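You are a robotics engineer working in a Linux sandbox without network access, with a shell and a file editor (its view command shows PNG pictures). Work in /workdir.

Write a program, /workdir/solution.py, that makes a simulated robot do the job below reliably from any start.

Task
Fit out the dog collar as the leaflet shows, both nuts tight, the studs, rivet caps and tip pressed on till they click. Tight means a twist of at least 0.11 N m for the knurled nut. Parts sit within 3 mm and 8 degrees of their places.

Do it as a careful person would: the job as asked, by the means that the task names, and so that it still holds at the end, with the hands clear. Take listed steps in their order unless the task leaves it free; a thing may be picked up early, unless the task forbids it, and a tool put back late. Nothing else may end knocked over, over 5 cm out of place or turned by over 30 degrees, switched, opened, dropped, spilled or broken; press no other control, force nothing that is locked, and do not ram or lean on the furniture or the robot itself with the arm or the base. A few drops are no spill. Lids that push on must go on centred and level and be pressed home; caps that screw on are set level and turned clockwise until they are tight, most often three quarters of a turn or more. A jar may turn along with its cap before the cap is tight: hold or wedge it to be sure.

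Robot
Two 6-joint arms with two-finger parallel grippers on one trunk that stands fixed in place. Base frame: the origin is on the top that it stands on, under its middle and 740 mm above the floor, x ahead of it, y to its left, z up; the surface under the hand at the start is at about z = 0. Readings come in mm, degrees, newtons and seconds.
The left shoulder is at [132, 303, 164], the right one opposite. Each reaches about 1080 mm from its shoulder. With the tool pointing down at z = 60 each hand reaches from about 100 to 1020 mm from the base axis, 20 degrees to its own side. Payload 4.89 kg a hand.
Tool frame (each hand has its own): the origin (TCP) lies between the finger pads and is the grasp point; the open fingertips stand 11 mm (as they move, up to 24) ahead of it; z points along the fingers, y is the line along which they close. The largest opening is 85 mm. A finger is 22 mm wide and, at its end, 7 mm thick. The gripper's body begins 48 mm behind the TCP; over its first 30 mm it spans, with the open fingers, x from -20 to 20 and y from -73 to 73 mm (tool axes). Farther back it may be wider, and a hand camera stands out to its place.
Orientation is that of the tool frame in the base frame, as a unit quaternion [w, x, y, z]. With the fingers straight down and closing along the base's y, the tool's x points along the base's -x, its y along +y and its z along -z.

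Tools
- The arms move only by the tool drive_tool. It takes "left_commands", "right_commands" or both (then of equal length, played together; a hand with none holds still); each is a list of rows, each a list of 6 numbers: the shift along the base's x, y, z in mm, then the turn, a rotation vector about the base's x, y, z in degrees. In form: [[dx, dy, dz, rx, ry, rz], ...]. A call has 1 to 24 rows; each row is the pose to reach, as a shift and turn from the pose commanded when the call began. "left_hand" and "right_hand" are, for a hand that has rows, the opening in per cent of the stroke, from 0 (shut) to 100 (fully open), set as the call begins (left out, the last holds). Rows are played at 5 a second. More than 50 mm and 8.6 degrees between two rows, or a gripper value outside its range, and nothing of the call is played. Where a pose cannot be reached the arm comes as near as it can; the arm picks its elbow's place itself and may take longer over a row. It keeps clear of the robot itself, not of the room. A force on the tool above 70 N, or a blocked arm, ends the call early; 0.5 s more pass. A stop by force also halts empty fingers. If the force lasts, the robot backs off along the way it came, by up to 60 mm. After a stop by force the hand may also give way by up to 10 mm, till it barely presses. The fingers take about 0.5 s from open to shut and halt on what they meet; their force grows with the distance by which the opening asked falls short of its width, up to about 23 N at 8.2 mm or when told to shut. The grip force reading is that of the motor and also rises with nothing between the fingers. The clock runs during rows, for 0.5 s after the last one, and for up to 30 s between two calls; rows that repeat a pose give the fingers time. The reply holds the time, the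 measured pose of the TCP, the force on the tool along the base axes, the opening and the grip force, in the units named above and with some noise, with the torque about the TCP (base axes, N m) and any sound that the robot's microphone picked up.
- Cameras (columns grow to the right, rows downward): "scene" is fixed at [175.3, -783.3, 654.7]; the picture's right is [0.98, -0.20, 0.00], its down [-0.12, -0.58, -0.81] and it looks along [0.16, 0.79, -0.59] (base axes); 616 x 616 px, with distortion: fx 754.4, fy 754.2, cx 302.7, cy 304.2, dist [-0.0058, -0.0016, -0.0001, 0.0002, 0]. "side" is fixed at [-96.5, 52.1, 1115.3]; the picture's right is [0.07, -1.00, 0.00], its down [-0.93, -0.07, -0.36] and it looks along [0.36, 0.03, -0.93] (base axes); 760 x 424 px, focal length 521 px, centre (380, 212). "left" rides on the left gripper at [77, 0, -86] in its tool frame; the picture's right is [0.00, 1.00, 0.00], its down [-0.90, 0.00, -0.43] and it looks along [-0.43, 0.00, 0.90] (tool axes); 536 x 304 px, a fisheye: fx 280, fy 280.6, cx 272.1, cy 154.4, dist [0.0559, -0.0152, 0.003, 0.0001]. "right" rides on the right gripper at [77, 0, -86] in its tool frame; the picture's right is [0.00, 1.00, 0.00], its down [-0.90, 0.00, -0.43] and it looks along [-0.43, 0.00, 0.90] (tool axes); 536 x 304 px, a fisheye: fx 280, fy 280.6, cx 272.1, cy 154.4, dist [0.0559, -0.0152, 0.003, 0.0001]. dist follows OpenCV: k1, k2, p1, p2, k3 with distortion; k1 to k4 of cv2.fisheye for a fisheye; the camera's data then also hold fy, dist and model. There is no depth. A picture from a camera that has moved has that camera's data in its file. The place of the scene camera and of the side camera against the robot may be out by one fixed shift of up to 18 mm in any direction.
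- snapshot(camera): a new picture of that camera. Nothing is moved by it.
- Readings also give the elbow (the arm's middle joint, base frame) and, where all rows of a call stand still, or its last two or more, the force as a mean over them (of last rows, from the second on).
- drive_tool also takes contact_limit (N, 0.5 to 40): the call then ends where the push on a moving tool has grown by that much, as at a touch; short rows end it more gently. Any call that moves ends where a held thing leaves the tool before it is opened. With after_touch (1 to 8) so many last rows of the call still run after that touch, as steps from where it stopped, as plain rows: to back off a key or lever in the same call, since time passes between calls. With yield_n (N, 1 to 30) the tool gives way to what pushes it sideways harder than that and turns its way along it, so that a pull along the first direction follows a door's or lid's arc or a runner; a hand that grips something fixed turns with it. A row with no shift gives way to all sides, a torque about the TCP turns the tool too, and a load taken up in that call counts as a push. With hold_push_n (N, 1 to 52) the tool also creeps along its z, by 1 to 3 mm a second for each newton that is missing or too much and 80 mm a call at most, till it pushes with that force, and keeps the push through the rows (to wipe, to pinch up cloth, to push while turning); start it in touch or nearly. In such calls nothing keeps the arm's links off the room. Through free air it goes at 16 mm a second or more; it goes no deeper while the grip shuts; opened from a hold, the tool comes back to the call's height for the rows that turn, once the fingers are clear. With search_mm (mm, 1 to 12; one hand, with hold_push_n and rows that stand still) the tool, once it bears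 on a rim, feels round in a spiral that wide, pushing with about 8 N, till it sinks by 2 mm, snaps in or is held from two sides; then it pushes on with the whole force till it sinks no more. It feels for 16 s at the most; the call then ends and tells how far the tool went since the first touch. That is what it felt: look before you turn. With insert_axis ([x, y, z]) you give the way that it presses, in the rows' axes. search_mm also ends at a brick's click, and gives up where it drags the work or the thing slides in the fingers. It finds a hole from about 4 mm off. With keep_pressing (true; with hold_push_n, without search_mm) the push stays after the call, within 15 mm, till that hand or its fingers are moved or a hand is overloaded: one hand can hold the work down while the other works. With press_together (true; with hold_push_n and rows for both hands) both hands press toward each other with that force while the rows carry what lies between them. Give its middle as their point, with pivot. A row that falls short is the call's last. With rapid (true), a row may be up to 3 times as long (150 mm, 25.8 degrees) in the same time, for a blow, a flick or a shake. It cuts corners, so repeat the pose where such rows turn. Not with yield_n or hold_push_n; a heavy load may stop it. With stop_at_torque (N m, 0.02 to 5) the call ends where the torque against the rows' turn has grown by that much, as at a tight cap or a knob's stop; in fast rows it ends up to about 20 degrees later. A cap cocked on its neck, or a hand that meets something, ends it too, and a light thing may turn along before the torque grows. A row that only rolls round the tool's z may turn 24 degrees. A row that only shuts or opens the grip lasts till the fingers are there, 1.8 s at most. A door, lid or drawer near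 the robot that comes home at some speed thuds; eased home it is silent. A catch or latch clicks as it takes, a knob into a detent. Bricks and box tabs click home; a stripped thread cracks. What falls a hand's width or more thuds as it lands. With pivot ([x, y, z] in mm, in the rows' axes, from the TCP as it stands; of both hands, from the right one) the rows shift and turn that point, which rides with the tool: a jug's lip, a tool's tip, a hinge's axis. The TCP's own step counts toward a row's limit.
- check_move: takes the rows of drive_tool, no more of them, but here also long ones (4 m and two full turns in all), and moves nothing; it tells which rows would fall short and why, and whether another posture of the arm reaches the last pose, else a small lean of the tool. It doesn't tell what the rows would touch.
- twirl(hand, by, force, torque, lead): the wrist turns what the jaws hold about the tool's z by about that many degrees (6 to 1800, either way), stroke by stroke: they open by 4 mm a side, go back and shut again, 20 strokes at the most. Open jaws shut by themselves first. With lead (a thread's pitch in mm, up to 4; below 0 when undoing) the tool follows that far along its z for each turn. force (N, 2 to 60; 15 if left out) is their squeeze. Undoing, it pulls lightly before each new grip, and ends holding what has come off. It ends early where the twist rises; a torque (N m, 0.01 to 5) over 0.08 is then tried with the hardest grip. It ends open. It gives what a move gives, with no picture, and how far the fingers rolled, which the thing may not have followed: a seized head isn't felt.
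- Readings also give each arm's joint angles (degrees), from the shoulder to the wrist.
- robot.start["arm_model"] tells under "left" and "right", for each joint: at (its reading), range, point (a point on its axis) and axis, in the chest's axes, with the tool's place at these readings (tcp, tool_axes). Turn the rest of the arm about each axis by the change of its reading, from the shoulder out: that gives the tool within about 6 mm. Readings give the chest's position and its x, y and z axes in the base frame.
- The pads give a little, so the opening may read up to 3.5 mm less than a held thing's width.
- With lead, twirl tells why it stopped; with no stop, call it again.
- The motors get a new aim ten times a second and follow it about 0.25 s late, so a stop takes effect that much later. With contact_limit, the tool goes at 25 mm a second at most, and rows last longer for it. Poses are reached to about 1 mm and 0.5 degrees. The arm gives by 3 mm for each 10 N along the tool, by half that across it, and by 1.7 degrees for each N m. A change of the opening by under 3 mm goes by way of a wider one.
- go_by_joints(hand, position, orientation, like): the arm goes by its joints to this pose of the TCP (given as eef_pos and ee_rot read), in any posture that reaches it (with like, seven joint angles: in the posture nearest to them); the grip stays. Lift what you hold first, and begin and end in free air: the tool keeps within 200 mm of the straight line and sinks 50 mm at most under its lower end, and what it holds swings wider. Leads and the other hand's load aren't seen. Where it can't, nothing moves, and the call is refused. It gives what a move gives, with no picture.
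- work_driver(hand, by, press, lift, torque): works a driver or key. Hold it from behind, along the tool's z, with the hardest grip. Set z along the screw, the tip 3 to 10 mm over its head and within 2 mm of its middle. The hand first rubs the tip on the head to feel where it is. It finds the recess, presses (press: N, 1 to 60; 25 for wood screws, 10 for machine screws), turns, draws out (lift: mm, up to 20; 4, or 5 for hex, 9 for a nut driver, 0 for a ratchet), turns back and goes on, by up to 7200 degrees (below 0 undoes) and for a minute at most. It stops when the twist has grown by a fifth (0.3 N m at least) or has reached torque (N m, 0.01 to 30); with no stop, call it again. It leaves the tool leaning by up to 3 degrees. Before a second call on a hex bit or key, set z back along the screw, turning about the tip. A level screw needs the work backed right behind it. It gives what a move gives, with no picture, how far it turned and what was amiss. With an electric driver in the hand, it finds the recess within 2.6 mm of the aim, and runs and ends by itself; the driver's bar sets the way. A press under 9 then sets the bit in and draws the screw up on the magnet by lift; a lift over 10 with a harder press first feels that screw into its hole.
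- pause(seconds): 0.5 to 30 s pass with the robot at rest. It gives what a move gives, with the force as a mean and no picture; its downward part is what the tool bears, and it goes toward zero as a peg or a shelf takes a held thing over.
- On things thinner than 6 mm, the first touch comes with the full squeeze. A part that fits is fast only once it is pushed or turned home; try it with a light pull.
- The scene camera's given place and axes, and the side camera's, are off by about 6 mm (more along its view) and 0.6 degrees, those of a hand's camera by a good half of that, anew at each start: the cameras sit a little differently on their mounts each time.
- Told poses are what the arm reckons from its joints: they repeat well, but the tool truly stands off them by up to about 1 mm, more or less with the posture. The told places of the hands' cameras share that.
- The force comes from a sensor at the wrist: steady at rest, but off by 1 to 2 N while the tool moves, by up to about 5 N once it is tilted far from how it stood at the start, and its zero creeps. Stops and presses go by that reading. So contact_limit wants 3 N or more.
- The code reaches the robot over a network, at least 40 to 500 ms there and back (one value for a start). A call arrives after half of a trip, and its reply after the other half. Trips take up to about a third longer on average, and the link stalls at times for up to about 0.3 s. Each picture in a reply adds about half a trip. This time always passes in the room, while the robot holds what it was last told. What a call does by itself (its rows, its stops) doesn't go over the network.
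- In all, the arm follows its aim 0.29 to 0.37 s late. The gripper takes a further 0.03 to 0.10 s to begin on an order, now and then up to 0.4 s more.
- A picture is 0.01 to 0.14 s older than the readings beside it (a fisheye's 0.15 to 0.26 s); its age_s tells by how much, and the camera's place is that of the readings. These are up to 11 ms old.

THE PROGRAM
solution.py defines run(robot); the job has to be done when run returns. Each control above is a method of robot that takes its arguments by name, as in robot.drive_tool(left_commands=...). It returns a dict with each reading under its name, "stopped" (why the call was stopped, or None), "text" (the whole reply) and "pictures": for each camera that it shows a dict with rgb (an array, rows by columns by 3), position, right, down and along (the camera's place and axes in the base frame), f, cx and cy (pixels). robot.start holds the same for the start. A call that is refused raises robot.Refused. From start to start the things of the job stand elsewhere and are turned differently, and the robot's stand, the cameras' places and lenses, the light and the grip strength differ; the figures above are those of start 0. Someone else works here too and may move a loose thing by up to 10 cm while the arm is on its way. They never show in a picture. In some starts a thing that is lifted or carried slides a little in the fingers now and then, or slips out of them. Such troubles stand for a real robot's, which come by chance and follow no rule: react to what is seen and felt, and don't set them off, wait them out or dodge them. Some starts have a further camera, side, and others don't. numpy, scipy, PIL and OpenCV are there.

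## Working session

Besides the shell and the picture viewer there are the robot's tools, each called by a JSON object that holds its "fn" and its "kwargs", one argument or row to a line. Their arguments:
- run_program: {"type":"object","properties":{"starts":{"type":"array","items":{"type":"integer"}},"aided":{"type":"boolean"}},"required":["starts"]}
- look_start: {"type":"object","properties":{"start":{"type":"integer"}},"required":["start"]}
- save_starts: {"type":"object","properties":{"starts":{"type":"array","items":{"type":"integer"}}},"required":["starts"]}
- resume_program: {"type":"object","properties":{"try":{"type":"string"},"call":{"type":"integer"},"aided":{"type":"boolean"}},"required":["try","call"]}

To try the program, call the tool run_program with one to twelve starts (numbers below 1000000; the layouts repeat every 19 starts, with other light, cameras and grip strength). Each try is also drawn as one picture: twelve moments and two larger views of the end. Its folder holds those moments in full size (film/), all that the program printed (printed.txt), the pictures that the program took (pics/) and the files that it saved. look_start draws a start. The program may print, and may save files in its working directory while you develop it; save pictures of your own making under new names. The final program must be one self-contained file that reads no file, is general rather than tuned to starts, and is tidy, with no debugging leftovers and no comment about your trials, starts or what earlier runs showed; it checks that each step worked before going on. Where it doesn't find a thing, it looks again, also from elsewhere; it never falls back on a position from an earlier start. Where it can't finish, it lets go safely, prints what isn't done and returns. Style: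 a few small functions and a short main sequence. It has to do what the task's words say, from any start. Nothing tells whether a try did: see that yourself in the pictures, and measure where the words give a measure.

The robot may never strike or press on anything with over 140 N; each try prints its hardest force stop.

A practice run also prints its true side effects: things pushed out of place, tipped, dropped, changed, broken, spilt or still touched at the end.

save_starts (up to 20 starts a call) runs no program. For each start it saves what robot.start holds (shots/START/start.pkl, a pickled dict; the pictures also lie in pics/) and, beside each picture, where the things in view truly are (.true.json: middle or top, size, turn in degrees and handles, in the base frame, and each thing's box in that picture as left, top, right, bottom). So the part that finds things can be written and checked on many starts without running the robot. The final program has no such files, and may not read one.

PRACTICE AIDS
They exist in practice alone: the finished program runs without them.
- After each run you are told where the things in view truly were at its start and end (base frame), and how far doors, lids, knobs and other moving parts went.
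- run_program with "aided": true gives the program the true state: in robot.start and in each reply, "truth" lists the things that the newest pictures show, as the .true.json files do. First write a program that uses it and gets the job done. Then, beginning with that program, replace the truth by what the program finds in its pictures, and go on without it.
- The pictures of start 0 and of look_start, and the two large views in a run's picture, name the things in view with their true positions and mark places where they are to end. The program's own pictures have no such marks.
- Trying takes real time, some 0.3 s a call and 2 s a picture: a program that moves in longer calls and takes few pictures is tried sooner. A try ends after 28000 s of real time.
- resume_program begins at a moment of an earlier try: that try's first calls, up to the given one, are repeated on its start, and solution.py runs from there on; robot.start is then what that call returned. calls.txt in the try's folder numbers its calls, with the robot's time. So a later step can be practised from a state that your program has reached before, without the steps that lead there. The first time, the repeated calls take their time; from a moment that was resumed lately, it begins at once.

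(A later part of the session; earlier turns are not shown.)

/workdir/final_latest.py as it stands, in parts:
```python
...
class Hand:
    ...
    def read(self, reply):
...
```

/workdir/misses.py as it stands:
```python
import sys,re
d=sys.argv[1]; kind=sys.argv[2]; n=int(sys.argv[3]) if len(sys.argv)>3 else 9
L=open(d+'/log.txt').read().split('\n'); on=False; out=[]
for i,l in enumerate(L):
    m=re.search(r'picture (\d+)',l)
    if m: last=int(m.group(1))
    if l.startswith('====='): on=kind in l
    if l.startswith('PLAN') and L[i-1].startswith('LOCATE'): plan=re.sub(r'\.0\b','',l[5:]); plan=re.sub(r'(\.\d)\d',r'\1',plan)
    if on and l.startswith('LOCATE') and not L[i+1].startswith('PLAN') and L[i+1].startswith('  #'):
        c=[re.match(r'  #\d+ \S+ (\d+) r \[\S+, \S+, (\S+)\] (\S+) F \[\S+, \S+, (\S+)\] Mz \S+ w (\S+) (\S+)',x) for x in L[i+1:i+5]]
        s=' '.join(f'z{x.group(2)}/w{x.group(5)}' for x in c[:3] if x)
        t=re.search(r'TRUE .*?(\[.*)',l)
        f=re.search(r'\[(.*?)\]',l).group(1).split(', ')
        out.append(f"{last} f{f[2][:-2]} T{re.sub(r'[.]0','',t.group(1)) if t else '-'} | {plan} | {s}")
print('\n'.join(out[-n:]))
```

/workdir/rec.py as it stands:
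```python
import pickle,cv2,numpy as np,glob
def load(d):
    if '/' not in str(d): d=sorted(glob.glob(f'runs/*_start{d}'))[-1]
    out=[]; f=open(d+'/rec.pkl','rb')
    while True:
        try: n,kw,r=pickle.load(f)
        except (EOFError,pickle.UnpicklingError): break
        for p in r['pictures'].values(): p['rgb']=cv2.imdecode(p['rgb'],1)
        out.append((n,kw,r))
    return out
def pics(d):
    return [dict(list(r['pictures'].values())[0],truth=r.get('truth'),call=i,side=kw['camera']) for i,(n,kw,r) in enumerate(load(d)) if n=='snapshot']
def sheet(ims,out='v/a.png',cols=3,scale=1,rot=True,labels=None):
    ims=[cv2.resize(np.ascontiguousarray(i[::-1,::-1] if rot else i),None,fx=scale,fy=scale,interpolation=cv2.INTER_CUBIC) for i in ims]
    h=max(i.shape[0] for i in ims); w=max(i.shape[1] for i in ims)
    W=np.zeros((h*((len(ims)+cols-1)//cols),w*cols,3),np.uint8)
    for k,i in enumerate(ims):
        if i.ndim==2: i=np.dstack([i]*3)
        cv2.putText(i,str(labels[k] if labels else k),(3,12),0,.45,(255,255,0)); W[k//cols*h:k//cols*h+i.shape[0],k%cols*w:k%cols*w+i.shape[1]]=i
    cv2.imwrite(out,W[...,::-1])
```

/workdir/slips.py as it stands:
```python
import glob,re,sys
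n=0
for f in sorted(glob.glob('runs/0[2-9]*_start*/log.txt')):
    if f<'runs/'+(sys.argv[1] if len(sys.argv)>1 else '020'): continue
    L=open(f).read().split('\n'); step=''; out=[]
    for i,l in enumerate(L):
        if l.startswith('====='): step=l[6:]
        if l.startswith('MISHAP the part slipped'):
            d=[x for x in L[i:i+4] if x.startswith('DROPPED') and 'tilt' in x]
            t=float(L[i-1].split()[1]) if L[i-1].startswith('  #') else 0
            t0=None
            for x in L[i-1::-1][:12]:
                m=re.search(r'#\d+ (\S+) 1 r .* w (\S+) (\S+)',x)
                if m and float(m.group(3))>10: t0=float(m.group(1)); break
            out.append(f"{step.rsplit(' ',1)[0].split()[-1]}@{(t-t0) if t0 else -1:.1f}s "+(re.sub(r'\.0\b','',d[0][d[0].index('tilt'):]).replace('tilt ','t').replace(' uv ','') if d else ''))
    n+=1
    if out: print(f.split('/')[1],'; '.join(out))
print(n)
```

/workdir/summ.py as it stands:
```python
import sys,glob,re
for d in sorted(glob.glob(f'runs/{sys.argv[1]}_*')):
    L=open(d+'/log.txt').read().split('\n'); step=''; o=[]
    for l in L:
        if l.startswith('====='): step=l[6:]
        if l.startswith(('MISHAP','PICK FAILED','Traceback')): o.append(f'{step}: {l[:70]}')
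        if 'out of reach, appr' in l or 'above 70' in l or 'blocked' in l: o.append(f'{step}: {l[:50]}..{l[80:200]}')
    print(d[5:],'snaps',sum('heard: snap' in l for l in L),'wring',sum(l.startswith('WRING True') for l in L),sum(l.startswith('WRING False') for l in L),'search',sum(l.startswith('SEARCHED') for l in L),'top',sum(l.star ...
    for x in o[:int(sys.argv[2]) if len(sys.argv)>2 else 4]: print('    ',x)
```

{"fn": "run_program", "kwargs": {
  "starts": [12,13,14,15,16,17,18,43],
  "aided": true
}}

```text
start 12: the program ran to its end; ended at 820 s after 603 calls; force stops 0; side effects: none; picture: runs/034_start12/film.png
truly, at the start (base frame, mm): buckle middle [171.0, 179.0, 16.0], turned -67.0 degrees; lead ring middle [196.0, 120.0, 16.0], turned -67.0 degrees; cover tab middle [252.0, 60.0, 16.0], turned -67.0 degrees; name plate middle [200.0, 38.0, 15.0], turned -67.0 degrees; knurled nut middle [251.0, 296.0, 5.0], turned 92.0 degrees; rivet cap middle [478.0, -44.0, 5.0], turned 105.0 degrees; knurled nut middle [492.0, 181.0, 5.0], turned 79.0 degrees; rivet cap middle [286.0, -74.0, 5.0], turned -39.0 degrees; stone stud middle [324.0, 2.0, 7.0], turned 169.0 degrees; cone stud middle [162.0, -198.0, 9.0], turned 8.0 degrees; stone stud middle [271.0, -116.0, 7.0], turned -154.0 degrees; stone stud middle [467.0, -264.0, 7.0], turned 131.0 degrees; cone stud middle [363.0, -323.0, 9.0], turned 176.0 degrees; stone stud middle [478.0, 16.0, 7.0], turned -6.0 degrees; strap tip middle [174.0, -74.0, 5.0], turned -175.0 degrees; leaflet middle [618.0, -333.0, 133.0], turned -87.0 degrees
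truly, at the end (base frame, mm): buckle middle [394.0, 239.0, 20.0], turned -90.0 degrees; lead ring middle [394.0, 129.0, 20.0], turned -90.0 degrees; cover tab middle [395.0, 184.0, 25.0], turned -90.0 degrees; name plate middle [394.0, -29.0, 19.0], turned -90.0 degrees; knurled nut middle [395.0, 161.0, 33.0], turned -151.0 degrees; rivet cap middle [395.0, 2.0, 25.0], turned -164.0 degrees; knurled nut middle [395.0, 205.0, 33.0], turned 175.0 degrees; rivet cap middle [395.0, -62.0, 25.0], turned 51.0 degrees; stone stud middle [395.0, 95.0, 24.0], turned -102.0 degrees; cone stud middle [395.0, -123.0, 26.0], turned 98.0 degrees; stone stud middle [395.0, 31.0, 24.0], turned -64.0 degrees; stone stud middle [395.0, -91.0, 24.0], turned -139.0 degrees; cone stud middle [395.0, 63.0, 26.0], turned -95.0 degrees; stone stud middle [395.0, -155.0, 24.0], turned 84.0 degrees; strap tip middle [395.0, -253.0, 18.0], turned -89.0 degrees; collar strap middle [395.0, -2.0, 22.0], turned -90.0 degrees
real 724 from 07:37:18

start 13: the program ran to its end; ended at 1020 s after 596 calls; force stops 0; side effects: none; picture: runs/034_start13/film.png
truly, at the start (base frame, mm): buckle middle [161.0, 285.0, 16.0], turned -95.0 degrees; lead ring middle [155.0, 221.0, 16.0], turned -95.0 degrees; cover tab middle [176.0, 141.0, 16.0], turned -95.0 degrees; name plate middle [120.0, 147.0, 15.0], turned -95.0 degrees; knurled nut middle [353.0, 84.0, 5.0], turned 143.0 degrees; rivet cap middle [392.0, 293.0, 5.0], turned -87.0 degrees; knurled nut middle [382.0, 202.0, 5.0], turned -7.0 degrees; rivet cap middle [227.0, 408.0, 5.0], turned -75.0 degrees; stone stud middle [83.0, -19.0, 7.0], turned 144.0 degrees; cone stud middle [403.0, 36.0, 9.0],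 turned 9.0 degrees; stone stud middle [183.0, -84.0, 7.0], turned -31.0 degrees; stone stud middle [403.0, 112.0, 7.0], turned -126.0 degrees; cone stud middle [59.0, 147.0, 9.0], turned -114.0 degrees; stone stud middle [166.0, 29.0, 7.0], turned 41.0 degrees; strap tip middle [190.0, -24.0, 5.0], turned -20.0 degrees; pattern card middle [494.0, 620.0, 76.0], turned -90.0 degrees
truly, at the end (base frame, mm): buckle middle [293.0, 289.0, 20.0], turned -90.0 degrees; lead ring middle [294.0, 178.0, 20.0], turned -90.0 degrees; cover tab middle [294.0, 233.0, 25.0], turned -91.0 degrees; name plate middle [294.0, 21.0, 19.0], turned -90.0 degrees; knurled nut middle [295.0, 211.0, 33.0], turned -100.0 degrees; rivet cap middle [295.0, 52.0, 25.0], turned 19.0 degrees; knurled nut middle [295.0, 255.0, 33.0], turned 116.0 degrees; rivet cap middle [295.0, -12.0, 25.0], turned 67.0 degrees; stone stud middle [294.0, -105.0, 24.0], turned 143.0 degrees; cone stud middle [294.0, -73.0, 26.0], turned 175.0 degrees; stone stud middle [295.0, -41.0, 24.0], turned 59.0 degrees; stone stud middle [295.0, 81.0, 24.0], turned -36.0 degrees; cone stud middle [295.0, 113.0, 26.0], turned -22.0 degrees; stone stud middle [295.0, 145.0, 24.0], turned 56.0 degrees; strap tip middle [294.0, -203.0, 19.0], turned -90.0 degrees; collar strap middle [295.0, 48.0, 22.0], turned -90.0 degrees
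real 863 from 07:37:22

start 14: the program ran to its end; ended at 797 s after 610 calls; force stops 0; side effects: none; picture: runs/034_start14/film.png
truly, at the start (base frame, mm): buckle middle [205.0, 144.0, 16.0], turned -121.0 degrees; lead ring middle [171.0, 89.0, 16.0], turned -121.0 degrees; cover tab middle [154.0, 8.0, 16.0], turned -121.0 degrees; name plate middle [107.0, 37.0, 15.0], turned -121.0 degrees; knurled nut middle [405.0, 115.0, 5.0], turned -149.0 degrees; rivet cap middle [210.0, -123.0, 5.0], turned 151.0 degrees; knurled nut middle [448.0, 97.0, 5.0], turned -129.0 degrees; rivet cap middle [128.0, -196.0, 5.0], turned 100.0 degrees; stone stud middle [410.0, 5.0, 7.0], turned 159.0 degrees; cone stud middle [274.0, -107.0, 9.0], turned -66.0 degrees; stone stud middle [198.0, -89.0, 7.0], turned -26.0 degrees; stone stud middle [13.0, -117.0, 7.0], turned -119.0 degrees; cone stud middle [421.0, -45.0, 9.0], turned -159.0 degrees; stone stud middle [249.0, -162.0, 7.0], turned -77.0 degrees; strap tip middle [329.0, -388.0, 5.0], turned 48.0 degrees; leaflet middle [535.0, -313.0, 133.0], turned -95.0 degrees
truly, at the end (base frame, mm): buckle middle [344.0, 239.0, 20.0], turned -90.0 degrees; lead ring middle [345.0, 129.0, 20.0], turned -90.0 degrees; cover tab middle [345.0, 183.0, 25.0], turned -90.0 degrees; name plate middle [346.0, -29.0, 19.0], turned 90.0 degrees; knurled nut middle [345.0, 161.0, 33.0], turned -42.0 degrees; rivet cap middle [345.0, 2.0, 25.0], turned -119.0 degrees; knurled nut middle [345.0, 205.0, 33.0], turned -21.0 degrees; rivet cap middle [345.0, -62.0, 25.0], turned 175.0 degrees; stone stud middle [345.0, 95.0, 24.0], turned -111.0 degrees; cone stud middle [345.0, -123.0, 26.0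], turned 24.0 degrees; stone stud middle [345.0, 31.0, 24.0], turned 64.0 degrees; stone stud middle [345.0, -91.0, 24.0], turned -28.0 degrees; cone stud middle [345.0, 63.0, 26.0], turned -70.0 degrees; stone stud middle [345.0, -155.0, 24.0], turned 14.0 degrees; strap tip middle [345.0, -253.0, 18.0], turned -90.0 degrees; collar strap middle [345.0, -2.0, 22.0], turned -90.0 degrees
real 718 from 07:37:44

start 15: the program ran to its end; ended at 798 s after 626 calls; force stops 0; side effects: none; picture: runs/034_start15/film.png
truly, at the start (base frame, mm): buckle middle [277.0, 79.0, 16.0], turned -89.0 degrees; lead ring middle [278.0, 15.0, 16.0], turned -89.0 degrees; cover tab middle [307.0, -62.0, 16.0], turned -89.0 degrees; name plate middle [251.0, -63.0, 15.0], turned -89.0 degrees; knurled nut middle [407.0, 201.0, 5.0], turned 83.0 degrees; rivet cap middle [196.0, 62.0, 5.0], turned -123.0 degrees; knurled nut middle [254.0, 190.0, 5.0], turned 119.0 degrees; rivet cap middle [136.0, -147.0, 5.0], turned 140.0 degrees; stone stud middle [298.0, -360.0, 7.0], turned 156.0 degrees; cone stud middle [244.0, -226.0, 9.0], turned 2.0 degrees; stone stud middle [222.0, -273.0, 7.0], turned -119.0 degrees; stone stud middle [177.0, -403.0, 7.0], turned -95.0 degrees; cone stud middle [156.0, -46.0, 9.0], turned -78.0 degrees; stone stud middle [293.0, -215.0, 7.0], turned -87.0 degrees; strap tip middle [111.0, -301.0, 5.0], turned -106.0 degrees; leaflet middle [582.0, -478.0, 133.0], turned -90.0 degrees
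truly, at the end (base frame, mm): buckle middle [393.0, 89.0, 20.0], turned -90.0 degrees; lead ring middle [394.0, -22.0, 20.0], turned -90.0 degrees; cover tab middle [394.0, 33.0, 25.0], turned -90.0 degrees; name plate middle [395.0, -180.0, 19.0], turned -89.0 degrees; knurled nut middle [395.0, 55.0, 33.0], turned -169.0 degrees; rivet cap middle [395.0, -212.0, 25.0], turned -33.0 degrees; knurled nut middle [395.0, 11.0, 33.0], turned -133.0 degrees; rivet cap middle [395.0, -148.0, 25.0], turned -130.0 degrees; stone stud middle [395.0, -305.0, 24.0], turned -114.0 degrees; cone stud middle [395.0, -273.0, 26.0], turned 92.0 degrees; stone stud middle [395.0, -241.0, 24.0], turned -29.0 degrees; stone stud middle [395.0, -119.0, 24.0], turned -6.0 degrees; cone stud middle [395.0, -87.0, 26.0], turned 13.0 degrees; stone stud middle [395.0, -55.0, 24.0], turned 3.0 degrees; strap tip middle [395.0, -403.0, 19.0], turned -90.0 degrees; parts rest middle [278.0, -3.0, 7.0], turned -89.0 degrees
real 719 from 07:37:43

start 16: the program ran to its end; ended at 868 s after 545 calls; force stops 0; side effects: none; picture: runs/034_start16/film.png
truly, at the start (base frame, mm): buckle middle [270.0, 222.0, 16.0], turned -90.0 degrees; lead ring middle [270.0, 158.0, 16.0], turned -90.0 degrees; cover tab middle [298.0, 80.0, 16.0], turned -90.0 degrees; name plate middle [242.0, 80.0, 15.0], turned -90.0 degrees; knurled nut middle [480.0, 6.0, 5.0], turned -31.0 degrees; rivet cap middle [114.0, 66.0, 5.0], turned -3.0 degrees; knurled nut middle [492.0, -124.0, 5.0], turned 74.0 degrees; rivet cap middle [474.0, 80.0, 5.0], turned 35.0 degrees; stone stud middle [480.0, -196.0, 7.0], turned 125.0 degrees; cone stud middle [521.0, 80.0, 9.0], turned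 67.0 degrees; stone stud middle [177.0, -106.0, 7.0], turned 161.0 degrees; stone stud middle [237.0, -86.0, 7.0], turned 47.0 degrees; cone stud middle [253.0, -257.0, 9.0], turned 55.0 degrees; stone stud middle [134.0, -127.0, 7.0], turned 136.0 degrees; strap tip middle [322.0, -388.0, 5.0], turned 73.0 degrees; leaflet middle [623.0, -309.0, 133.0], turned -92.0 degrees
truly, at the end (base frame, mm): buckle middle [396.0, 189.0, 20.0], turned -90.0 degrees; lead ring middle [395.0, 78.0, 20.0], turned -90.0 degrees; cover tab middle [395.0, 134.0, 25.0], turned -91.0 degrees; name plate middle [395.0, -80.0, 19.0], turned -90.0 degrees; knurled nut middle [395.0, 111.0, 33.0], turned 81.0 degrees; rivet cap middle [395.0, -112.0, 25.0], turned 103.0 degrees; knurled nut middle [396.0, 155.0, 33.0], turned -170.0 degrees; rivet cap middle [395.0, -48.0, 25.0], turned 125.0 degrees; stone stud middle [395.0, -205.0, 24.0], turned -145.0 degrees; cone stud middle [395.0, 13.0, 26.0], turned 157.0 degrees; stone stud middle [395.0, -141.0, 24.0], turned -108.0 degrees; stone stud middle [395.0, -19.0, 24.0], turned 137.0 degrees; cone stud middle [395.0, -173.0, 26.0], turned 144.0 degrees; stone stud middle [395.0, 45.0, 24.0], turned -135.0 degrees; strap tip middle [394.0, -304.0, 19.0], turned -91.0 degrees; collar strap middle [395.0, -52.0, 22.0], turned -90.0 degrees
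real 711 from 07:37:37

start 17: the program ran to its end; ended at 1350 s after 742 calls; force stops 0; side effects: none; picture: runs/034_start17/film.png
truly, at the start (base frame, mm): buckle middle [275.0, 202.0, 16.0], turned -90.0 degrees; lead ring middle [275.0, 138.0, 16.0], turned -90.0 degrees; cover tab middle [303.0, 60.0, 16.0], turned -90.0 degrees; name plate middle [247.0, 60.0, 15.0], turned -90.0 degrees; knurled nut middle [506.0, 239.0, 5.0], turned 171.0 degrees; rivet cap middle [463.0, 46.0, 5.0], turned 88.0 degrees; knurled nut middle [472.0, 184.0, 5.0], turned -136.0 degrees; rivet cap middle [273.0, -173.0, 5.0], turned -168.0 degrees; stone stud middle [481.0, 112.0, 7.0], turned 105.0 degrees; cone stud middle [152.0, 86.0, 9.0], turned -153.0 degrees; stone stud middle [297.0, -263.0, 7.0], turned -57.0 degrees; stone stud middle [134.0, -57.0, 7.0], turned -48.0 degrees; cone stud middle [221.0, -206.0, 9.0], turned -42.0 degrees; stone stud middle [307.0, -37.0, 7.0], turned -134.0 degrees; strap tip middle [296.0, -88.0, 5.0], turned -16.0 degrees; pattern card middle [610.0, 62.0, 76.0], turned -86.0 degrees
truly, at the end (base frame, mm): buckle middle [397.0, 190.0, 20.0], turned -91.0 degrees; lead ring middle [395.0, 78.0, 20.0], turned -90.0 degrees; cover tab middle [395.0, 134.0, 25.0], turned -90.0 degrees; name plate middle [395.0, -80.0, 19.0], turned -90.0 degrees; knurled nut middle [395.0, 111.0, 33.0], turned -82.0 degrees; rivet cap middle [395.0, -48.0, 25.0], turned 178.0 degrees; knurled nut middle [395.0, 155.0, 33.0], turned -25.0 degrees; rivet cap middle [395.0, -112.0, 25.0], turned -77.0 degrees; stone stud middle [395.0, 45.0, 24.0], turned -165.0 degrees; cone stud middle [395.0, 13.0, 26.0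], turned -146.0 degrees; stone stud middle [248.0, -197.0, 7.0], turned 108.0 degrees; stone stud middle [395.0, -19.0, 24.0], turned 27.0 degrees; cone stud middle [221.0, -206.0, 9.0], turned -42.0 degrees; stone stud middle [307.0, -37.0, 7.0], turned -134.0 degrees; strap tip middle [296.0, -88.0, 5.0], turned -16.0 degrees; collar strap middle [395.0, -52.0, 22.0], turned -90.0 degrees
Stopped: the red stud was missed. Not fitted: red stud, cone stud, teal stud, strap tip
real 1046 from 07:37:22

start 18: the program ran to its end; ended at 1318 s after 863 calls; force stops 0; side effects: none; picture: runs/034_start18/film.png
truly, at the start (base frame, mm): buckle middle [185.0, 363.0, 16.0], turned -97.0 degrees; lead ring middle [178.0, 299.0, 16.0], turned -97.0 degrees; cover tab middle [197.0, 219.0, 16.0], turned -97.0 degrees; name plate middle [141.0, 225.0, 15.0], turned -97.0 degrees; knurled nut middle [80.0, 234.0, 5.0], turned 26.0 degrees; rivet cap middle [191.0, 58.0, 5.0], turned -169.0 degrees; knurled nut middle [147.0, 132.0, 5.0], turned 22.0 degrees; rivet cap middle [73.0, 135.0, 5.0], turned 49.0 degrees; stone stud middle [414.0, 118.0, 7.0], turned -10.0 degrees; cone stud middle [223.0, -327.0, 9.0], turned -80.0 degrees; stone stud middle [219.0, 10.0, 7.0], turned 155.0 degrees; stone stud middle [257.0, -283.0, 7.0], turned -56.0 degrees; cone stud middle [198.0, -100.0, 9.0], turned 54.0 degrees; stone stud middle [112.0, -183.0, 7.0], turned 101.0 degrees; strap tip middle [164.0, 16.0, 5.0], turned 93.0 degrees; leaflet middle [518.0, -184.0, 133.0], turned -90.0 degrees
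truly, at the end (base frame, mm): buckle middle [226.0, 267.0, 13.0], turned -136.0 degrees; lead ring middle [296.0, 340.0, 23.0], turned -87.0 degrees; cover tab middle [195.0, 219.0, 16.0], turned -92.0 degrees; name plate middle [141.0, 225.0, 15.0], turned -97.0 degrees; knurled nut middle [80.0, 234.0, 5.0], turned 26.0 degrees; rivet cap middle [191.0, 58.0, 5.0], turned -169.0 degrees; knurled nut middle [147.0, 132.0, 5.0], turned 22.0 degrees; rivet cap middle [73.0, 135.0, 5.0], turned 49.0 degrees; stone stud middle [414.0, 118.0, 7.0], turned -10.0 degrees; cone stud middle [223.0, -327.0, 9.0], turned -80.0 degrees; stone stud middle [219.0, 10.0, 7.0], turned 155.0 degrees; stone stud middle [257.0, -283.0, 7.0], turned -56.0 degrees; cone stud middle [198.0, -100.0, 9.0], turned 54.0 degrees; stone stud middle [112.0, -183.0, 7.0], turned 101.0 degrees; strap tip middle [164.0, 16.0, 5.0], turned 93.0 degrees; collar strap middle [295.0, 98.0, 22.0], turned -90.0 degrees
Stopped: no buckle could be taken up. Not fitted: buckle, lead ring, cover tab, knurled nut, knurled nut, name plate, rivet cap, rivet cap, teal stud, cone stud, red stud, red stud, cone stud, teal stud, strap tip
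real 1129 from 07:37:42

start 43: the program ran to its end; ended at 992 s after 686 calls; force stops 0; side effects: none; picture: runs/034_start43/film.png
truly, at the start (base frame, mm): buckle middle [187.0, 289.0, 16.0], turned -90.0 degrees; lead ring middle [187.0, 225.0, 16.0], turned -90.0 degrees; cover tab middle [215.0, 147.0, 16.0], turned -90.0 degrees; name plate middle [159.0, 147.0, 15.0], turned -90.0 degrees; knurled nut middle [105.0, 259.0, 5.0], turned -9.0 degrees; rivet cap middle [214.0, -50.0, 5.0], turned -87.0 degrees; knurled nut middle [164.0, -65.0, 5.0], turned -146.0 degrees; rivet cap middle [26.0, -94.0, 5.0], turned -34.0 degrees; stone stud middle [99.0, 221.0, 7.0], turned 52.0 degrees; cone stud middle [35.0, 99.0, 9.0], turned 36.0 degrees; stone stud middle [385.0, 131.0, 7.0], turned -50.0 degrees; stone stud middle [108.0, 34.0, 7.0], turned 95.0 degrees; cone stud middle [361.0, 26.0, 9.0], turned -122.0 degrees; stone stud middle [59.0, 279.0, 7.0], turned -106.0 degrees; strap tip middle [76.0, -66.0, 5.0], turned -143.0 degrees; pattern card middle [494.0, 620.0, 76.0], turned -90.0 degrees
truly, at the end (base frame, mm): buckle middle [294.0, 289.0, 20.0], turned 90.0 degrees; lead ring middle [294.0, 179.0, 20.0], turned -90.0 degrees; cover tab middle [296.0, 234.0, 25.0], turned -90.0 degrees; name plate middle [295.0, 20.0, 19.0], turned -90.0 degrees; knurled nut middle [295.0, 211.0, 33.0], turned 96.0 degrees; rivet cap middle [295.0, -12.0, 25.0], turned 3.0 degrees; knurled nut middle [295.0, 255.0, 33.0], turned -91.0 degrees; rivet cap middle [295.0, 52.0, 25.0], turned 11.0 degrees; stone stud middle [295.0, -105.0, 24.0], turned 142.0 degrees; cone stud middle [295.0, 113.0, 26.0], turned 126.0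 degrees; stone stud middle [295.0, 81.0, 24.0], turned 40.0 degrees; stone stud middle [295.0, -41.0, 24.0], turned -126.0 degrees; cone stud middle [295.0, -73.0, 26.0], turned -32.0 degrees; stone stud middle [295.0, 145.0, 24.0], turned -72.0 degrees; strap tip middle [296.0, -203.0, 18.0], turned -90.0 degrees; collar strap middle [295.0, 48.0, 22.0], turned -90.0 degrees
real 887 from 07:37:22
```

```bash
cd /workdir; python3 summ.py 034 6 | cut -c1-150; python3 slips.py 034; python3 misses.py runs/034_start18 buckle 20 | cut -c1-175
```

```text
034_start12 snaps 9 wring 4 0 search 1 top 1 again 1 down 0
     knurled nut -205: PICK FAILED no knurled nut is there [491.05, 179.96, 0.0, 0.0, 0.0]
034_start13 snaps 9 wring 4 0 search 1 top 0 again 14 down 2
     rivet cap 62: PICK FAILED no rivet cap is there [292.14, 158.27, 19.0, 0.0, 0.0]
     rivet cap 62: PICK FAILED no rivet cap is there [183.69, -84.93, 0.0, 0.0, 0.0]
     rivet cap 62: PICK FAILED no rivet cap is there [179.44, 169.03, 5.0, 0.0, 0.0]
     rivet cap 62: PICK FAILED no rivet cap is there [280.73, 305.63, 13.0, 0.0, 0.0]
     rivet cap 62: PICK FAILED no rivet cap is there [182.72, 172.0, 13.0, 0.0, 0.0]
     rivet cap 62: PICK FAILED no rivet cap is there [281.58, 306.12, 19.0, 0.0, 0.0]
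034_start14 snaps 9 wring 4 0 search 1 top 1 again 0 down 1
034_start15 snaps 9 wring 4 0 search 2 top 0 again 0 down 2
034_start16 snaps 9 wring 4 0 search 1 top 0 again 0 down 1
     lead ring -129: MISHAP the lead ring has slid in the fingers
034_start17 snaps 5 wring 4 0 search 0 top 0 again 82 down 3
     cone stud -63: PICK FAILED no cone stud is there [153.85, 87.36, 0.0, 0.0, 0.0]
     red stud 91: MISHAP the part slipped out of the fingers
     red stud 91: MISHAP the part slipped out of the fingers
     red stud 91: PICK FAILED no red stud is there [272.0, -192.0, 0.0, 180.0, 0.0]
     red stud 91: PICK FAILED no red stud is there [222.47, -201.75, 0.0, 0.0, 0.0]
     red stud 91: MISHAP the red stud was missed
034_start18 snaps 0 wring 0 0 search 0 top 0 again 81 down 1
     buckle -239: MISHAP the part slipped out of the fingers
     buckle -239: PICK FAILED no buckle is there [220.75, 266.36, 0.0, 33.75, 0.0]
     buckle -239: PICK FAILED no buckle is there [224.22, 267.57, 13.0, 39.04, 0.0]
     buckle -239: PICK FAILED no buckle is there [221.92, 266.82, 5.0, 33.28, 0.0]
     buckle -239: PICK FAILED no buckle is there [220.44, 271.93, 0.0, 26.99, 0.0]
     buckle -239: PICK FAILED no buckle is there [223.95, 267.05, 13.0, 26.02, 0.0]
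034_start43 snaps 9 wring 4 0 search 2 top 1 again 11 down 5
     buckle -239: MISHAP the buckle has slid in the fingers
     knurled nut -205: PICK FAILED no knurled nut is there [165.77, -65.62, 0.0, 0.0, 0.0]
     name plate 30: PICK FAILED no name plate is there [209.91, 142.3, 5.0, 87.29, 0.0]
     name plate 30: PICK FAILED no name plate is there [212.49, 145.78, 13.0, 85.35, 0.0]
     name plate 30: PICK FAILED no name plate is there [227.3, 139.72, 13.0, 89.72, 0.0]
     name plate 30: PICK FAILED no name plate is there [225.07, 140.63, 5.0, 91.75, 0.0]
034_start13 stud@6.0s t0[91, -1]
034_start17 stud@5.6s t0[-13, -88]; stud@8.1s t139[148, -153]
034_start18 buckle@4.6s t28[-168, -74]
034_start43 tip@3.6s t11[90, -133]
8
14 f13 T[185, 363, 16] yaw -97 tilt 0 [13, 18] | [205.9, 359.2, 35.2, 83.6, 0] w4.3 a0 t0 cost 61.6 | z63.8/w13.3 z37.0/w13.3 z37.1/w4.8
16 f0 T[207, 122, 3] yaw 180 tilt 0 [0, 5] | [207.0, 121.6, 22.2, 0, 0] w44 a0 t0 cost 1.5 | z20.4/w52.9 z21.8/w44.0 z35.2/w44.0
36 f13 T[178, 299, 16] yaw -97 tilt 0 [13, 18] | [180.2, 300.6, 33.1, 67.1, 0] w44 a0 t0 cost 1.3 | z33.3/w53.3 z33.4/w44.4 z48.1/w44.4
```

```bash
cd /workdir && sed -n '/===== red stud 91/,$p' runs/034_start17/log.txt | grep -v "picture\|^AGAIN" | grep -v " 85\.[0-9] 0" | cut -c1-160 | head -75
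```

```text
===== red stud 91
  #353 681.1 1 r [395.7, -19.0, 94.9] 90 F [-1.0, -0.2, -0.4] Mz -0.02 w 23.5 0.1 
PLAN [296.95, -263.3, 26.19, 0.0, 0.0] w14.6 a0 t0 cost 0.0
  #355 685.4 16 r [296.9, -263.1, 121.0] 0 F [-1.4, -0.6, 0.5] Mz -0.01 w 23.5 0.0 
LOCATE red stud 0.85 [296.76, -262.71, 0.0, 0.0, 0.0] TRUE stone stud [297.0, -263.0, 7.0] yaw -57.0 tilt 0 [0.0, 13.0]
PLAN [296.76, -262.71, 26.19, 0.0, 0.0] w14.6 a0 t0 cost 0.0
  #358 687.3 2 r [297.0, -263.0, 121.0] 0 F [-1.1, -0.4, 0.1] Mz -0.01 w 23.5 0.1 
  #359 691.1 15 r [296.7, -262.3, 54.5] 0 F [-1.2, -0.8, 0.6] Mz 0.0 w 23.5 0.1 
LOCATE red stud 0.77 [296.92, -262.6, 0.0, 0.0, 0.0] TRUE stone stud [297.0, -263.0, 7.0] yaw -57.0 tilt 0 [0.0, 13.0]
  #361 695.1 9 r [296.7, -262.6, 26.8] 0 F [-0.9, -0.2, 0.7] Mz -0.01 w 23.5 0.0 
  #362 696.4 1 r [296.7, -262.7, 26.8] 0 F [-1.0, -0.5, 0.4] Mz -0.01 w 14.7 32.1 
  #363 698.0 4 r [296.9, -262.4, 41.2] 0 F [-0.7, -0.7, 0.0] Mz -0.03 w 14.7 31.9 
  #364 702.0 18 r [349.7, -140.5, 71.8] 90 F [-0.5, -0.7, -0.1] Mz -0.01 w 0.0 25.4 stopped in row 17 (right hand): the held thing left the tool; the commanded 
MISHAP the part slipped out of the fingers
DROPPED red stud [349.7, -140.5, 71.8] [307.0, -37.0, 7.0] tilt 0 uv [-13.0, -88.0]
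===== red stud 91
  #384 738.7 1 r [390.3, 330.1, 250.2] 0 F [-1.5, -0.8, -0.4] Mz -0.04 w 23.9 0.0 
PLAN [239.89, -174.8, 26.19, 75.0, 0.0] w14.6 a0 t0 cost 0.0
  #386 743.0 16 r [239.5, -175.4, 121.2] 75 F [-1.0, -0.5, 0.1] Mz -0.02 w 23.9 0.1 
LOCATE red stud 0.52 [238.08, -172.51, 0.0, 0.0, 0.0] TRUE stone stud [238.0, -174.0, 7.0] yaw 93.0 tilt 90 [-2.0, 16.0]
PLAN [238.08, -172.51, 26.19, 75.0, 0.0] w14.6 a0 t0 cost 0.0
  #389 744.9 2 r [238.3, -172.6, 121.1] 75 F [-0.7, -0.5, -0.1] Mz -0.01 w 23.9 0.1 
  #390 748.8 15 r [238.3, -172.4, 54.4] 75 F [-1.3, -0.7, 0.7] Mz 0.0 w 23.9 0.1 
LOCATE red stud 0.58 [236.22, -173.74, 0.0, 1.22, 90.0] TRUE stone stud [238.0, -174.0, 7.0] yaw 93.0 tilt 90 [-2.0, 16.0]
PLAN [236.22, -173.74, 25.95, 75.0, 0.0] w22.6 a0 t0 cost 40.0
  #393 751.9 4 r [236.0, -173.5, 65.7] 75 F [-1.1, -0.6, -0.2] Mz -0.02 w 31.9 0.1 
  #394 755.0 11 r [236.3, -173.6, 26.0] 75 F [-1.2, -0.9, 0.7] Mz -0.01 w 31.9 0.1 
  #395 756.4 1 r [236.3, -173.6, 26.0] 75 F [-0.8, -0.9, 0.8] Mz -0.01 w 13.2 31.9 
  #396 758.1 4 r [236.1, -173.4, 41.1] 75 F [-1.2, -0.9, 0.2] Mz -0.03 w 13.2 31.6 
ROOM 50.33 [244.0, -158.0, 0.0, -73.78, 0.0]
PLAN [244.0, -158.0, 26.19, 75.0, 0.0] w14.6 a0 t0 cost 0.0
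  #399 764.5 24 r [243.5, -159.7, 71.9] -86 F [-1.2, -1.1, 0.0] Mz -0.03 w 0.0 24.5 stopped in row 24 (right hand): the held thing left the tool; the commanded 
MISHAP the part slipped out of the fingers
DROPPED red stud [243.5, -159.7, 71.9] [242.0, -198.0, 7.0] tilt 139 uv [148.0, -153.0]
===== red stud 91
  #419 804.7 1 r [390.6, 330.0, 250.2] 0 F [-1.6, -0.4, 0.5] Mz -0.03 w 23.9 0.0 
PLAN [239.45, -197.1, 26.19, -75.0, 0.0] w14.6 a0 t0 cost 0.0
  #421 809.2 17 r [239.7, -197.6, 121.1] -75 F [-0.7, -0.7, 0.2] Mz -0.03 w 23.9 0.0 
LOCATE red stud 0.75 [239.73, -198.2, 0.0, 0.0, 0.0] TRUE stone stud [242.0, -198.0, 7.0] yaw -118.0 tilt 139 [-4.0, 18.0]
PLAN [239.73, -198.2, 26.19, 0.0, 0.0] w14.6 a0 t0 cost 1.5
  #424 813.2 12 r [239.7, -198.3, 120.9] 0 F [-0.9, -0.4, 0.1] Mz -0.02 w 23.9 0.0 
  #425 817.0 15 r [239.7, -198.2, 54.3] 0 F [-1.3, -0.4, 1.0] Mz 0.0 w 23.9 0.0 
LOCATE red stud 0.75 [240.82, -196.83, 0.0, 327.92, 140.0] TRUE stone stud [242.0, -198.0, 7.0] yaw -118.0 tilt 139 [-4.0, 18.0]
PLAN [240.82, -196.83, 25.95, 0.0, 0.0] w22.6 a0 t0 cost 41.5
  #428 820.1 4 r [240.5, -197.1, 65.7] 0 F [-0.8, -0.6, 0.5] Mz -0.01 w 31.9 0.0 
  #429 823.1 11 r [240.6, -197.2, 26.5] 0 F [-1.0, -0.4, 0.8] Mz -0.02 w 31.9 0.0 
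  #430 824.4 1 r [240.6, -197.1, 26.6] 0 F [-1.8, -0.9, 3.7] Mz -0.03 w 16.0 32.2 
  #431 826.0 4 r [240.6, -197.0, 40.5] 0 F [-0.8, -0.6, -0.1] Mz -0.02 w 16.0 31.5 
ROOM 50.36 [272.0, -194.0, 0.0, -32.08, 0.0]
PLAN [272.0, -194.0, 26.19, -75.0, 0.0] w14.6 a0 t0 cost 0.0
  #434 831.2 19 r [272.2, -193.4, 48.6] -115 F [-1.5, -0.7, 0.4] Mz -0.02 w 16.0 31.7 
  #435 835.8 20 r [272.3, -193.5, 26.5] -115 F [-0.7, -0.4, 0.6] Mz -0.01 w 16.0 32.3 stopped in row 20 (right hand): the force on the tool changed by as much a
LOWERED 3 [0.16, 0.2, -0.1, 0.25, 0.21] True
  #436 837.1 1 r [272.3, -193.5, 26.5] -115 F [-0.9, -0.5, 0.7] Mz -0.01 w 31.5 0.1 
  #437 839.0 5 r [272.1, -193.6, 48.3] -115 F [-1.2, -0.4, 0.1] Mz -0.03 w 31.5 0.1 
  #438 840.2 1 r [272.2, -193.6, 48.3] -115 F [-1.2, -0.6, 0.4] Mz -0.02 w 23.5 0.1 
PLAN [272.0, -194.0, 26.19, 0.0, 0.0] w14.6 a0 t0 cost 0.0
  #440 844.9 18 r [271.8, -193.5, 121.7] 0 F [-1.1, -0.2, 0.2] Mz -0.02 w 23.5 0.0 
LOCATE red stud 0.55 [269.68, -193.18, 0.0, 0.0, 0.0] TRUE stone stud [271.0, -195.0, 7.0] yaw 128.0 tilt 139 [-4.0, 18.0]
PLAN [269.68, -193.18, 26.19, 0.0, 0.0] w14.6 a0 t0 cost 0.0
  #443 846.8 2 r [269.7, -193.7, 120.6] 0 F [-1.1, -0.5, 0.3] Mz -0.02 w 23.5 0.2 
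  #444 850.6 15 r [269.8, -192.7, 54.3] 0 F [-1.2, 0.0, 0.4] Mz -0.02 w 23.5 0.1 
LOCATE red stud 0.84 [272.72, -193.01, 0.0, 211.65, 140.0] TRUE stone stud [271.0, -195.0, 7.0] yaw 128.0 tilt 139 [-4.0, 18.0]
PLAN [272.72, -193.01, 26.19, 31.65, 0.0] w14.6 a0 t0 cost 0.63
  #447 854.7 8 r [272.6, -192.5, 66.2] 32 F [-0.7, -0.2, 1.0] Mz -0.01 w 23.5 0.0 
  #448 857.9 12 r [272.6, -192.8, 26.3] 32 F [-0.9, -0.3, 0.5] Mz 0.0 w 23.5 0.1 
  #449 859.2 1 r [272.5, -192.8, 26.2] 32 F [-0.6, -0.1, 0.2] Mz -0.01 w 14.7 31.1 
  #450 860.8 4 r [272.3, -193.1, 41.1] 32 F [-0.6, -0.3, -0.1] Mz -0.02 w 14.7 31.6 
ROOM 50.76 [272.0, -192.0, 0.0, 180.0, 0.0]
PLAN [272.0, -192.0, 26.19, 0.0, 0.0] w14.6 a0 t0 cost 0.0
  #453 864.8 13 r [286.9, -191.9, 40.8] 5 F [-2.5, 0.0, -2.3] Mz -0.08 w 14.7 31.8 
  #454 868.7 20 r [287.1, -192.1, 23.7] 5 F [-3.3, 0.1, -1.2] Mz -0.06 w 14.7 31.9 stopped in row 16 (right hand): the force on the tool changed by as much as w
LOWERED 3 [0.04, -0.1, 4.79, 0.72, 0.31] True
  #455 869.9 7 r [287.2, -192.1, 23.7] 5 F [-2.9, -0.1, -1.5] Mz -0.08 w 14.7 31.8 stopped in row 3 (right hand): the force on the tool changed by as much as wa
LOWERED 3 [0.14, -0.1, 4.79, 0.72, 0.31] True
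```

```bash
cd /workdir && sed -n '/#455 869.9/,$p' runs/034_start17/log.txt | grep "^LOCATE\|^PLAN\|^PICK\|^MISHAP\|grip\| 1 r .* w [0-9.]* [1-9]\|^ROOM" | sed -E 's/\.0\b//g' | cut -c1-135 | head -60
```

```text
PLAN [272, -192, 26.19, 75, 0] w14.6 a0 t0 cost 0
PICK FAILED no red stud is there [272, -192, 0, 180, 0]
PLAN [222.47, -201.75, 26.19, -75, 0] w14.6 a0 t0 cost 0
LOCATE red stud 0.65 [221.12, -205.64, 0, 0, 0] TRUE cone stud [221, -206, 9] yaw -42 tilt 0 [0, 18]
PLAN [221.12, -205.64, 26.19, -75, 0] w14.6 a0 t0 cost 0
LOCATE red stud 0.59 [221.27, -207.42, 0, 281.71, 118] TRUE cone stud [221, -206, 9] yaw -42 tilt 0 [0, 18]
PICK FAILED no red stud is there [222.47, -201.75, 0, 0, 0]
PLAN [403.49, 199.33, 45.19, 0, 0] w14.6 a0 t0 cost 0
LOCATE red stud 0.5 [400.98, 198.72, 19, 0, 0] TRUE buckle [395, 188, 20] yaw -90 tilt 0 [17, 22]
PLAN [400.98, 198.72, 45.19, 75, 0] w14.6 a0 t0 cost 7.47
LOCATE red stud 0.61 [406.29, 199.02, 19, 270.35, 118] TRUE buckle [395, 188, 20] yaw -90 tilt 0 [17, 22]
PLAN [406.29, 199.02, 44.95, 60, 0] w22.6 a0 t0 cost 46
  #481 913.3 1 r [406.1, 199.3, 46] 60 F [-1.2, -0.1, 1.3] Mz -0.02 w 0 25.3 
MISHAP the red stud was missed
PLAN [406.29, 199.02, 45.19, 0, 0] w14.6 a0 t0 cost 0
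LOCATE red stud 0.48 [397.47, 198.76, 19, 0, 0] TRUE buckle [394, 189, 20] yaw -90 tilt 0 [17, 22]
PLAN [397.47, 198.76, 45.19, 75, 0] w14.6 a0 t0 cost 7.71
LOCATE red stud 0.65 [404.05, 199.46, 19, 270.97, 118] TRUE buckle [394, 189, 20] yaw -90 tilt 0 [17, 22]
PICK FAILED no red stud is there [406.29, 199.02, 19, 270.35, 0]
PLAN [383.04, 200.46, 45.19, 75, 0] w14.6 a0 t0 cost 0
LOCATE red stud 0.44 [381.41, 193.76, 19, 0, 0] TRUE buckle [394, 189, 20] yaw -90 tilt 0 [17, 22]
PLAN [381.41, 193.76, 45.19, 105, 0] w14.6 a0 t0 cost 0.56
LOCATE red stud 0.49 [380.94, 195.44, 19, 290.7, 118] TRUE buckle [394, 189, 20] yaw -90 tilt 0 [17, 22]
PLAN [382.25, 191.99, 46.47, 110.7, -25] w14.6 a0 t-25 cost -24.29
  #521 979 1 r [381.7, 191.5, 48.2] 109 F [-4.7, -1.6, 4.4] Mz -0.18 w 0 26 
MISHAP the red stud was missed
PLAN [380.94, 195.44, 45.19, 75, 0] w14.6 a0 t0 cost 0
LOCATE red stud 0.43 [384.75, 195.81, 19, 0, 0] TRUE buckle [394, 188, 20] yaw -89 tilt 0 [17, 22]
PLAN [384.75, 195.81, 45.19, 90, 0] w14.6 a0 t0 cost 1.69
LOCATE red stud 0.59 [387.45, 198.05, 19, 269.58, 118] TRUE buckle [394, 188, 20] yaw -89 tilt 0 [17, 22]
PLAN [387.42, 194.37, 46.47, 89.58, -25] w14.6 a0 t-25 cost -24.71
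  #553 1034.5 1 r [387.6, 194.1, 46.1] 87 F [-1.8, -0.3, -0.7] Mz -0.14 w 0 26.1 
MISHAP the red stud was missed
PLAN [387.45, 198.05, 45.19, -60, 0] w14.6 a0 t0 cost 0.3
PICK FAILED no red stud is there [387.45, 198.05, 19, 269.58, 0]
PLAN [400.1, 194.2, 45.19, 0, 0] w14.6 a0 t0 cost 0
LOCATE red stud 0.51 [396.25, 198.86, 19, 0, 0] TRUE buckle [393, 189, 20] yaw -88 tilt 0 [17, 22]
PLAN [396.25, 198.86, 45.19, 75, 0] w14.6 a0 t0 cost 7.83
LOCATE red stud 0.65 [400.25, 199.57, 19, 271.78, 118] TRUE buckle [393, 189, 20] yaw -88 tilt 0 [17, 22]
PLAN [400.25, 199.57, 44.95, 75, 0] w22.6 a0 t0 cost 47.5
  #589 1094.2 1 r [400, 200, 46] 75 F [-2.7, -0.3, 4.4] Mz -0.01 w 0 24.5 
MISHAP the red stud was missed
PLAN [400.25, 199.57, 45.19, 0, 0] w14.6 a0 t0 cost 0
PICK FAILED no red stud is there [400.25, 199.57, 19, 271.78, 0]
PLAN [381.94, 200.76, 45.19, 75, 0] w14.6 a0 t0 cost 0
LOCATE red stud 0.53 [383.77, 198.54, 19, 0, 0] TRUE buckle [394, 189, 20] yaw -90 tilt 0 [17, 22]
PLAN [383.77, 198.54, 45.19, 120, 0] w14.6 a0 t0 cost 1.44
LOCATE red stud 0.46 [382.7, 194.71, 19, 0, 180] TRUE buckle [394, 189, 20] yaw -90 tilt 0 [17, 22]
PLAN [379.51, 196.55, 46.47, -30, -25] w14.6 a0 t-25 cost 16.48
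  #625 1156 1 r [378.8, 197.3, 48.1] -30 F [1.3, -1.2, 1.5] Mz 0.07 w 0 23.7 
MISHAP the red stud was missed
PLAN [382.7, 194.71, 45.19, 60, 0] w14.6 a0 t0 cost 0.3
LOCATE red stud 0.41 [384.56, 196.13, 19, 0, 0] TRUE buckle [394, 189, 20] yaw -91 tilt 0 [17, 22]
PLAN [384.56, 200.13, 45.19, 90, 0] w14.6 a4 t0 cost 4.3
LOCATE red stud 0.62 [384.44, 199.16, 19, 269.82, 118] TRUE buckle [394, 189, 20] yaw -91 tilt 0 [17, 22]
PLAN [384.43, 195.47, 46.47, 89.82, -25] w14.6 a0 t-25 cost 25.3
  #657 1208.7 1 r [384.8, 194.8, 47.6] 87 F [-0.9, -0.3, 2.7] Mz -0.16 w 0 24.1 
MISHAP the red stud was missed
PLAN [384.44, 199.16, 45.19, -60, 0] w14.6 a0 t0 cost 0.3
PICK FAILED no red stud is there [384.44, 199.16, 19, 269.82, 0]
```

```bash
cd /workdir && sed -n '/MISHAP the part slipped/,$p' runs/034_start18/log.txt | grep "^LOCATE\|^FLOORS\|^PICK\|^MISHAP\|^DROPPED\|picture" | sed -E 's/\.0\b//g' | cut -c1-135 | awk '/picture/{p=$3;next}{print p, $0}' | head -40
```

```text
 MISHAP the part slipped out of the fingers
17 DROPPED buckle [240.4, 269, 71.8] [222, 268, 13] tilt 28 uv [-168, -74]
19 FLOORS 0 {0: 0.16, 5: 0.28, 13: 0.26}
19 PICK FAILED no buckle is there [220.75, 266.36, 0, 33.75, 0]
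20 FLOORS 13 {0: 0.16, 5: 0.29, 13: 0.27}
20 PICK FAILED no buckle is there [224.22, 267.57, 13, 39.04, 0]
21 FLOORS 5 {0: 0.16, 5: 0.28, 13: 0.26}
21 PICK FAILED no buckle is there [221.92, 266.82, 5, 33.28, 0]
30 FLOORS 0 {0: 0.17, 5: 0.28, 13: 0.25}
30 PICK FAILED no buckle is there [220.44, 271.93, 0, 26.99, 0]
31 FLOORS 13 {0: 0.17, 5: 0.29, 13: 0.26}
31 PICK FAILED no buckle is there [223.95, 267.05, 13, 26.02, 0]
32 FLOORS 5 {0: 0.17, 5: 0.3, 13: 0.26}
32 PICK FAILED no buckle is there [221.63, 270.85, 5, 26.62, 0]
33 FLOORS 0 {0: 0.15, 5: 0.27, 13: 0.28}
33 PICK FAILED no buckle is there [232.4, 250.83, 0, 33.75, 0]
34 FLOORS 5 {0: 0.16, 5: 0.28, 13: 0.25}
34 PICK FAILED no buckle is there [210.44, 280.86, 5, 39.94, 0]
35 FLOORS 13 {0: 0.17, 5: 0.29, 13: 0.26}
35 LOCATE buckle 0.18 [180.23, 300.66, 13, 67.12, 0] TRUE lead ring [178, 299, 16] yaw -97 tilt 0 [13, 18]
36 LOCATE buckle 0.28 [177.9, 297.4, 13, 79.12, 0] TRUE lead ring [178, 299, 16] yaw -97 tilt 0 [13, 18]
38 MISHAP the buckle is not in its place
39 FLOORS 17 {19: 0.37}
39 PICK FAILED no buckle is there [296.61, 337.76, 17, -90.03, 0]
41 FLOORS 0 {0: 0.18, 5: 0.29, 13: 0.27}
41 PICK FAILED no buckle is there [224.8, 265.14, 0, 40.51, 0]
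42 FLOORS 5 {0: 0.19, 5: 0.3, 13: 0.27}
42 PICK FAILED no buckle is there [225.9, 265.62, 5, 39.95, 0]
43 FLOORS 13 {0: 0.18, 5: 0.3, 13: 0.27}
43 PICK FAILED no buckle is there [226.84, 266.39, 13, 39.05, 0]
52 FLOORS 0 {0: 0.19, 5: 0.3, 13: 0.26}
52 PICK FAILED no buckle is there [225.55, 270.64, 0, 33.78, 0]
53 FLOORS 5 {0: 0.18, 5: 0.3, 13: 0.26}
53 PICK FAILED no buckle is there [225.37, 268.28, 5, 33.32, 0]
54 FLOORS 13 {0: 0.19, 5: 0.31, 13: 0.27}
54 PICK FAILED no buckle is there [227.59, 264.51, 13, 32.57, 0]
55 FLOORS 19 {19: 0.31}
55 PICK FAILED no buckle is there [296.49, 338.11, 19, 89.56, 0]
56 FLOORS 0 {0: 0.18, 5: 0.31, 13: 0.28}
56 PICK FAILED no buckle is there [235.92, 253.8, 0, 27.03, 0]
```

```bash
cd /workdir && grep -n -B6 "PICK FAILED no red stud is there \[272" runs/034_start17/log.txt | cut -c1-140; python3 - <<'E'
from rec import *
P=pics('runs/034_start17'); Q=pics('runs/034_start18')
import re
L=open('runs/034_start17/log.txt').read().split('\n')
i=[k for k,l in enumerate(L) if l.startswith('PICK FAILED no red stud is there [272')][0]
n=int(L[i-1].split()[-1]); print(n, [(t['centre'],t['tilt'],t['yaw']) for t in P[n]['truth'] if t['name']=='stone stud'])
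sheet([P[n]['rgb'],P[n+1]['rgb'],P[n+2]['rgb'],Q[19]['rgb'],Q[20]['rgb'],Q[18]['rgb']],cols=3,labels=[n,n+1,n+2,19,20,18])
print('\n'.join(l[:150] for l in L[i:] if l.startswith('AGAIN'))[:1500])
E
```

```text
631-  #456 871.2 1 r [287.2, -192.1, 23.6] 5 F [-3.0, 0.1, -1.8] Mz -0.07 w 23.5 0.0 
632-  #457 873.1 5 r [304.7, -191.9, 37.1] 5 F [-3.4, -0.2, -2.4] Mz -0.1 w 23.5 0.0 
633-  #458 874.1 1 r [304.6, -191.9, 37.0] 5 F [-3.4, 0.1, -2.6] Mz -0.07 w 23.5 0.0 
634-PLAN [272.0, -192.0, 26.19, 75.0, 0.0] w14.6 a0 t0 cost 0.0
635-  #460 878.4 16 r [272.0, -192.0, 120.8] 75 F [-0.3, -0.8, 0.2] Mz -0.04 w 23.5 0.0 
636-  #461 picture 88
637:PICK FAILED no red stud is there [272.0, -192.0, 0.0, 180.0, 0.0]
88 [([395.0, 44.0, 24.0], 0, -165.0), ([248.0, -197.0, 7.0], 90, 108.0), ([395.0, -20.0, 24.0], 0, 27.0), ([307.0, -37.0, 7.0], 0, -134.0)]
AGAIN ['0.26 [ 252. -193.    0.]', '0.25 [406. 199.  19.]', '0.16 [388.  77.  19.]', '0.16 [383. 200.  19.]']
AGAIN ['0.26 [ 252. -193.    0.]', '0.25 [406. 199.  19.]', '0.16 [388.  77.  19.]', '0.16 [383. 200.  19.]']
AGAIN ['0.26 [ 252. -193.    0.]', '0.25 [406. 199.  19.]', '0.16 [388.  77.  19.]', '0.16 [383. 200.  19.]']
AGAIN ['0.26 [ 252. -193.    0.]', '0.25 [406. 199.  19.]', '0.16 [388.  77.  19.]', '0.16 [383. 200.  19.]']
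AGAIN ['0.26 [ 252. -193.    0.]', '0.25 [406. 199.  19.]', '0.16 [388.  77.  19.]', '0.16 [383. 200.  19.]']
AGAIN ['0.33 [ 250. -197.    0.]', '0.25 [406. 199.  19.]', '0.16 [388.  77.  19.]', '0.16 [383. 200.  19.]']
AGAIN ['0.33 [ 250. -197.    0.]', '0.25 [406. 199.  19.]', '0.16 [388.  77.  19.]', '0.16 [383. 200.  19.]']
AGAIN ['0.33 [ 250. -197.    0.]', '0.25 [406. 199.  19.]', '0.16 [388.  77.  19.]', '0.16 [383. 200.  19.]']
AGAIN ['0.33 [ 250. -197.    0.]', '0.25 [406. 199.  19.]', '0.16 [388.  77.  19.]', '0.16 [383. 200.  19.]']
AGAIN ['0.33 [ 250. -197.    0.]', '0.25 [381. 195.  19.]', '0.16 [400. 194.  19.]', '0.16 [388.  77.  19.]']
AGAIN ['0.33 [ 250. -197.    0.]', '0.25 [381. 195.  19.]', '0.16 [400. 194.  19.]', '0.16 [388.  77.  19.]']
AGAIN ['0.33 [ 250. -197.    0.]', '0.25 [381. 195.  19.]', '0.16 [400. 194.  19.]', '0.16 [388.  77.  19.]']
AGAIN ['0.33 [ 250. -197.    0.]', '0.25 [381. 195.  19.]', '0.17 [248.  89.   5.]', '0.16 [400. 194.  19.]']
AGAIN ['0.33 [ 250. -197.    0.]', '0.25 [381. 195.  19.]', '0.17 [307
```

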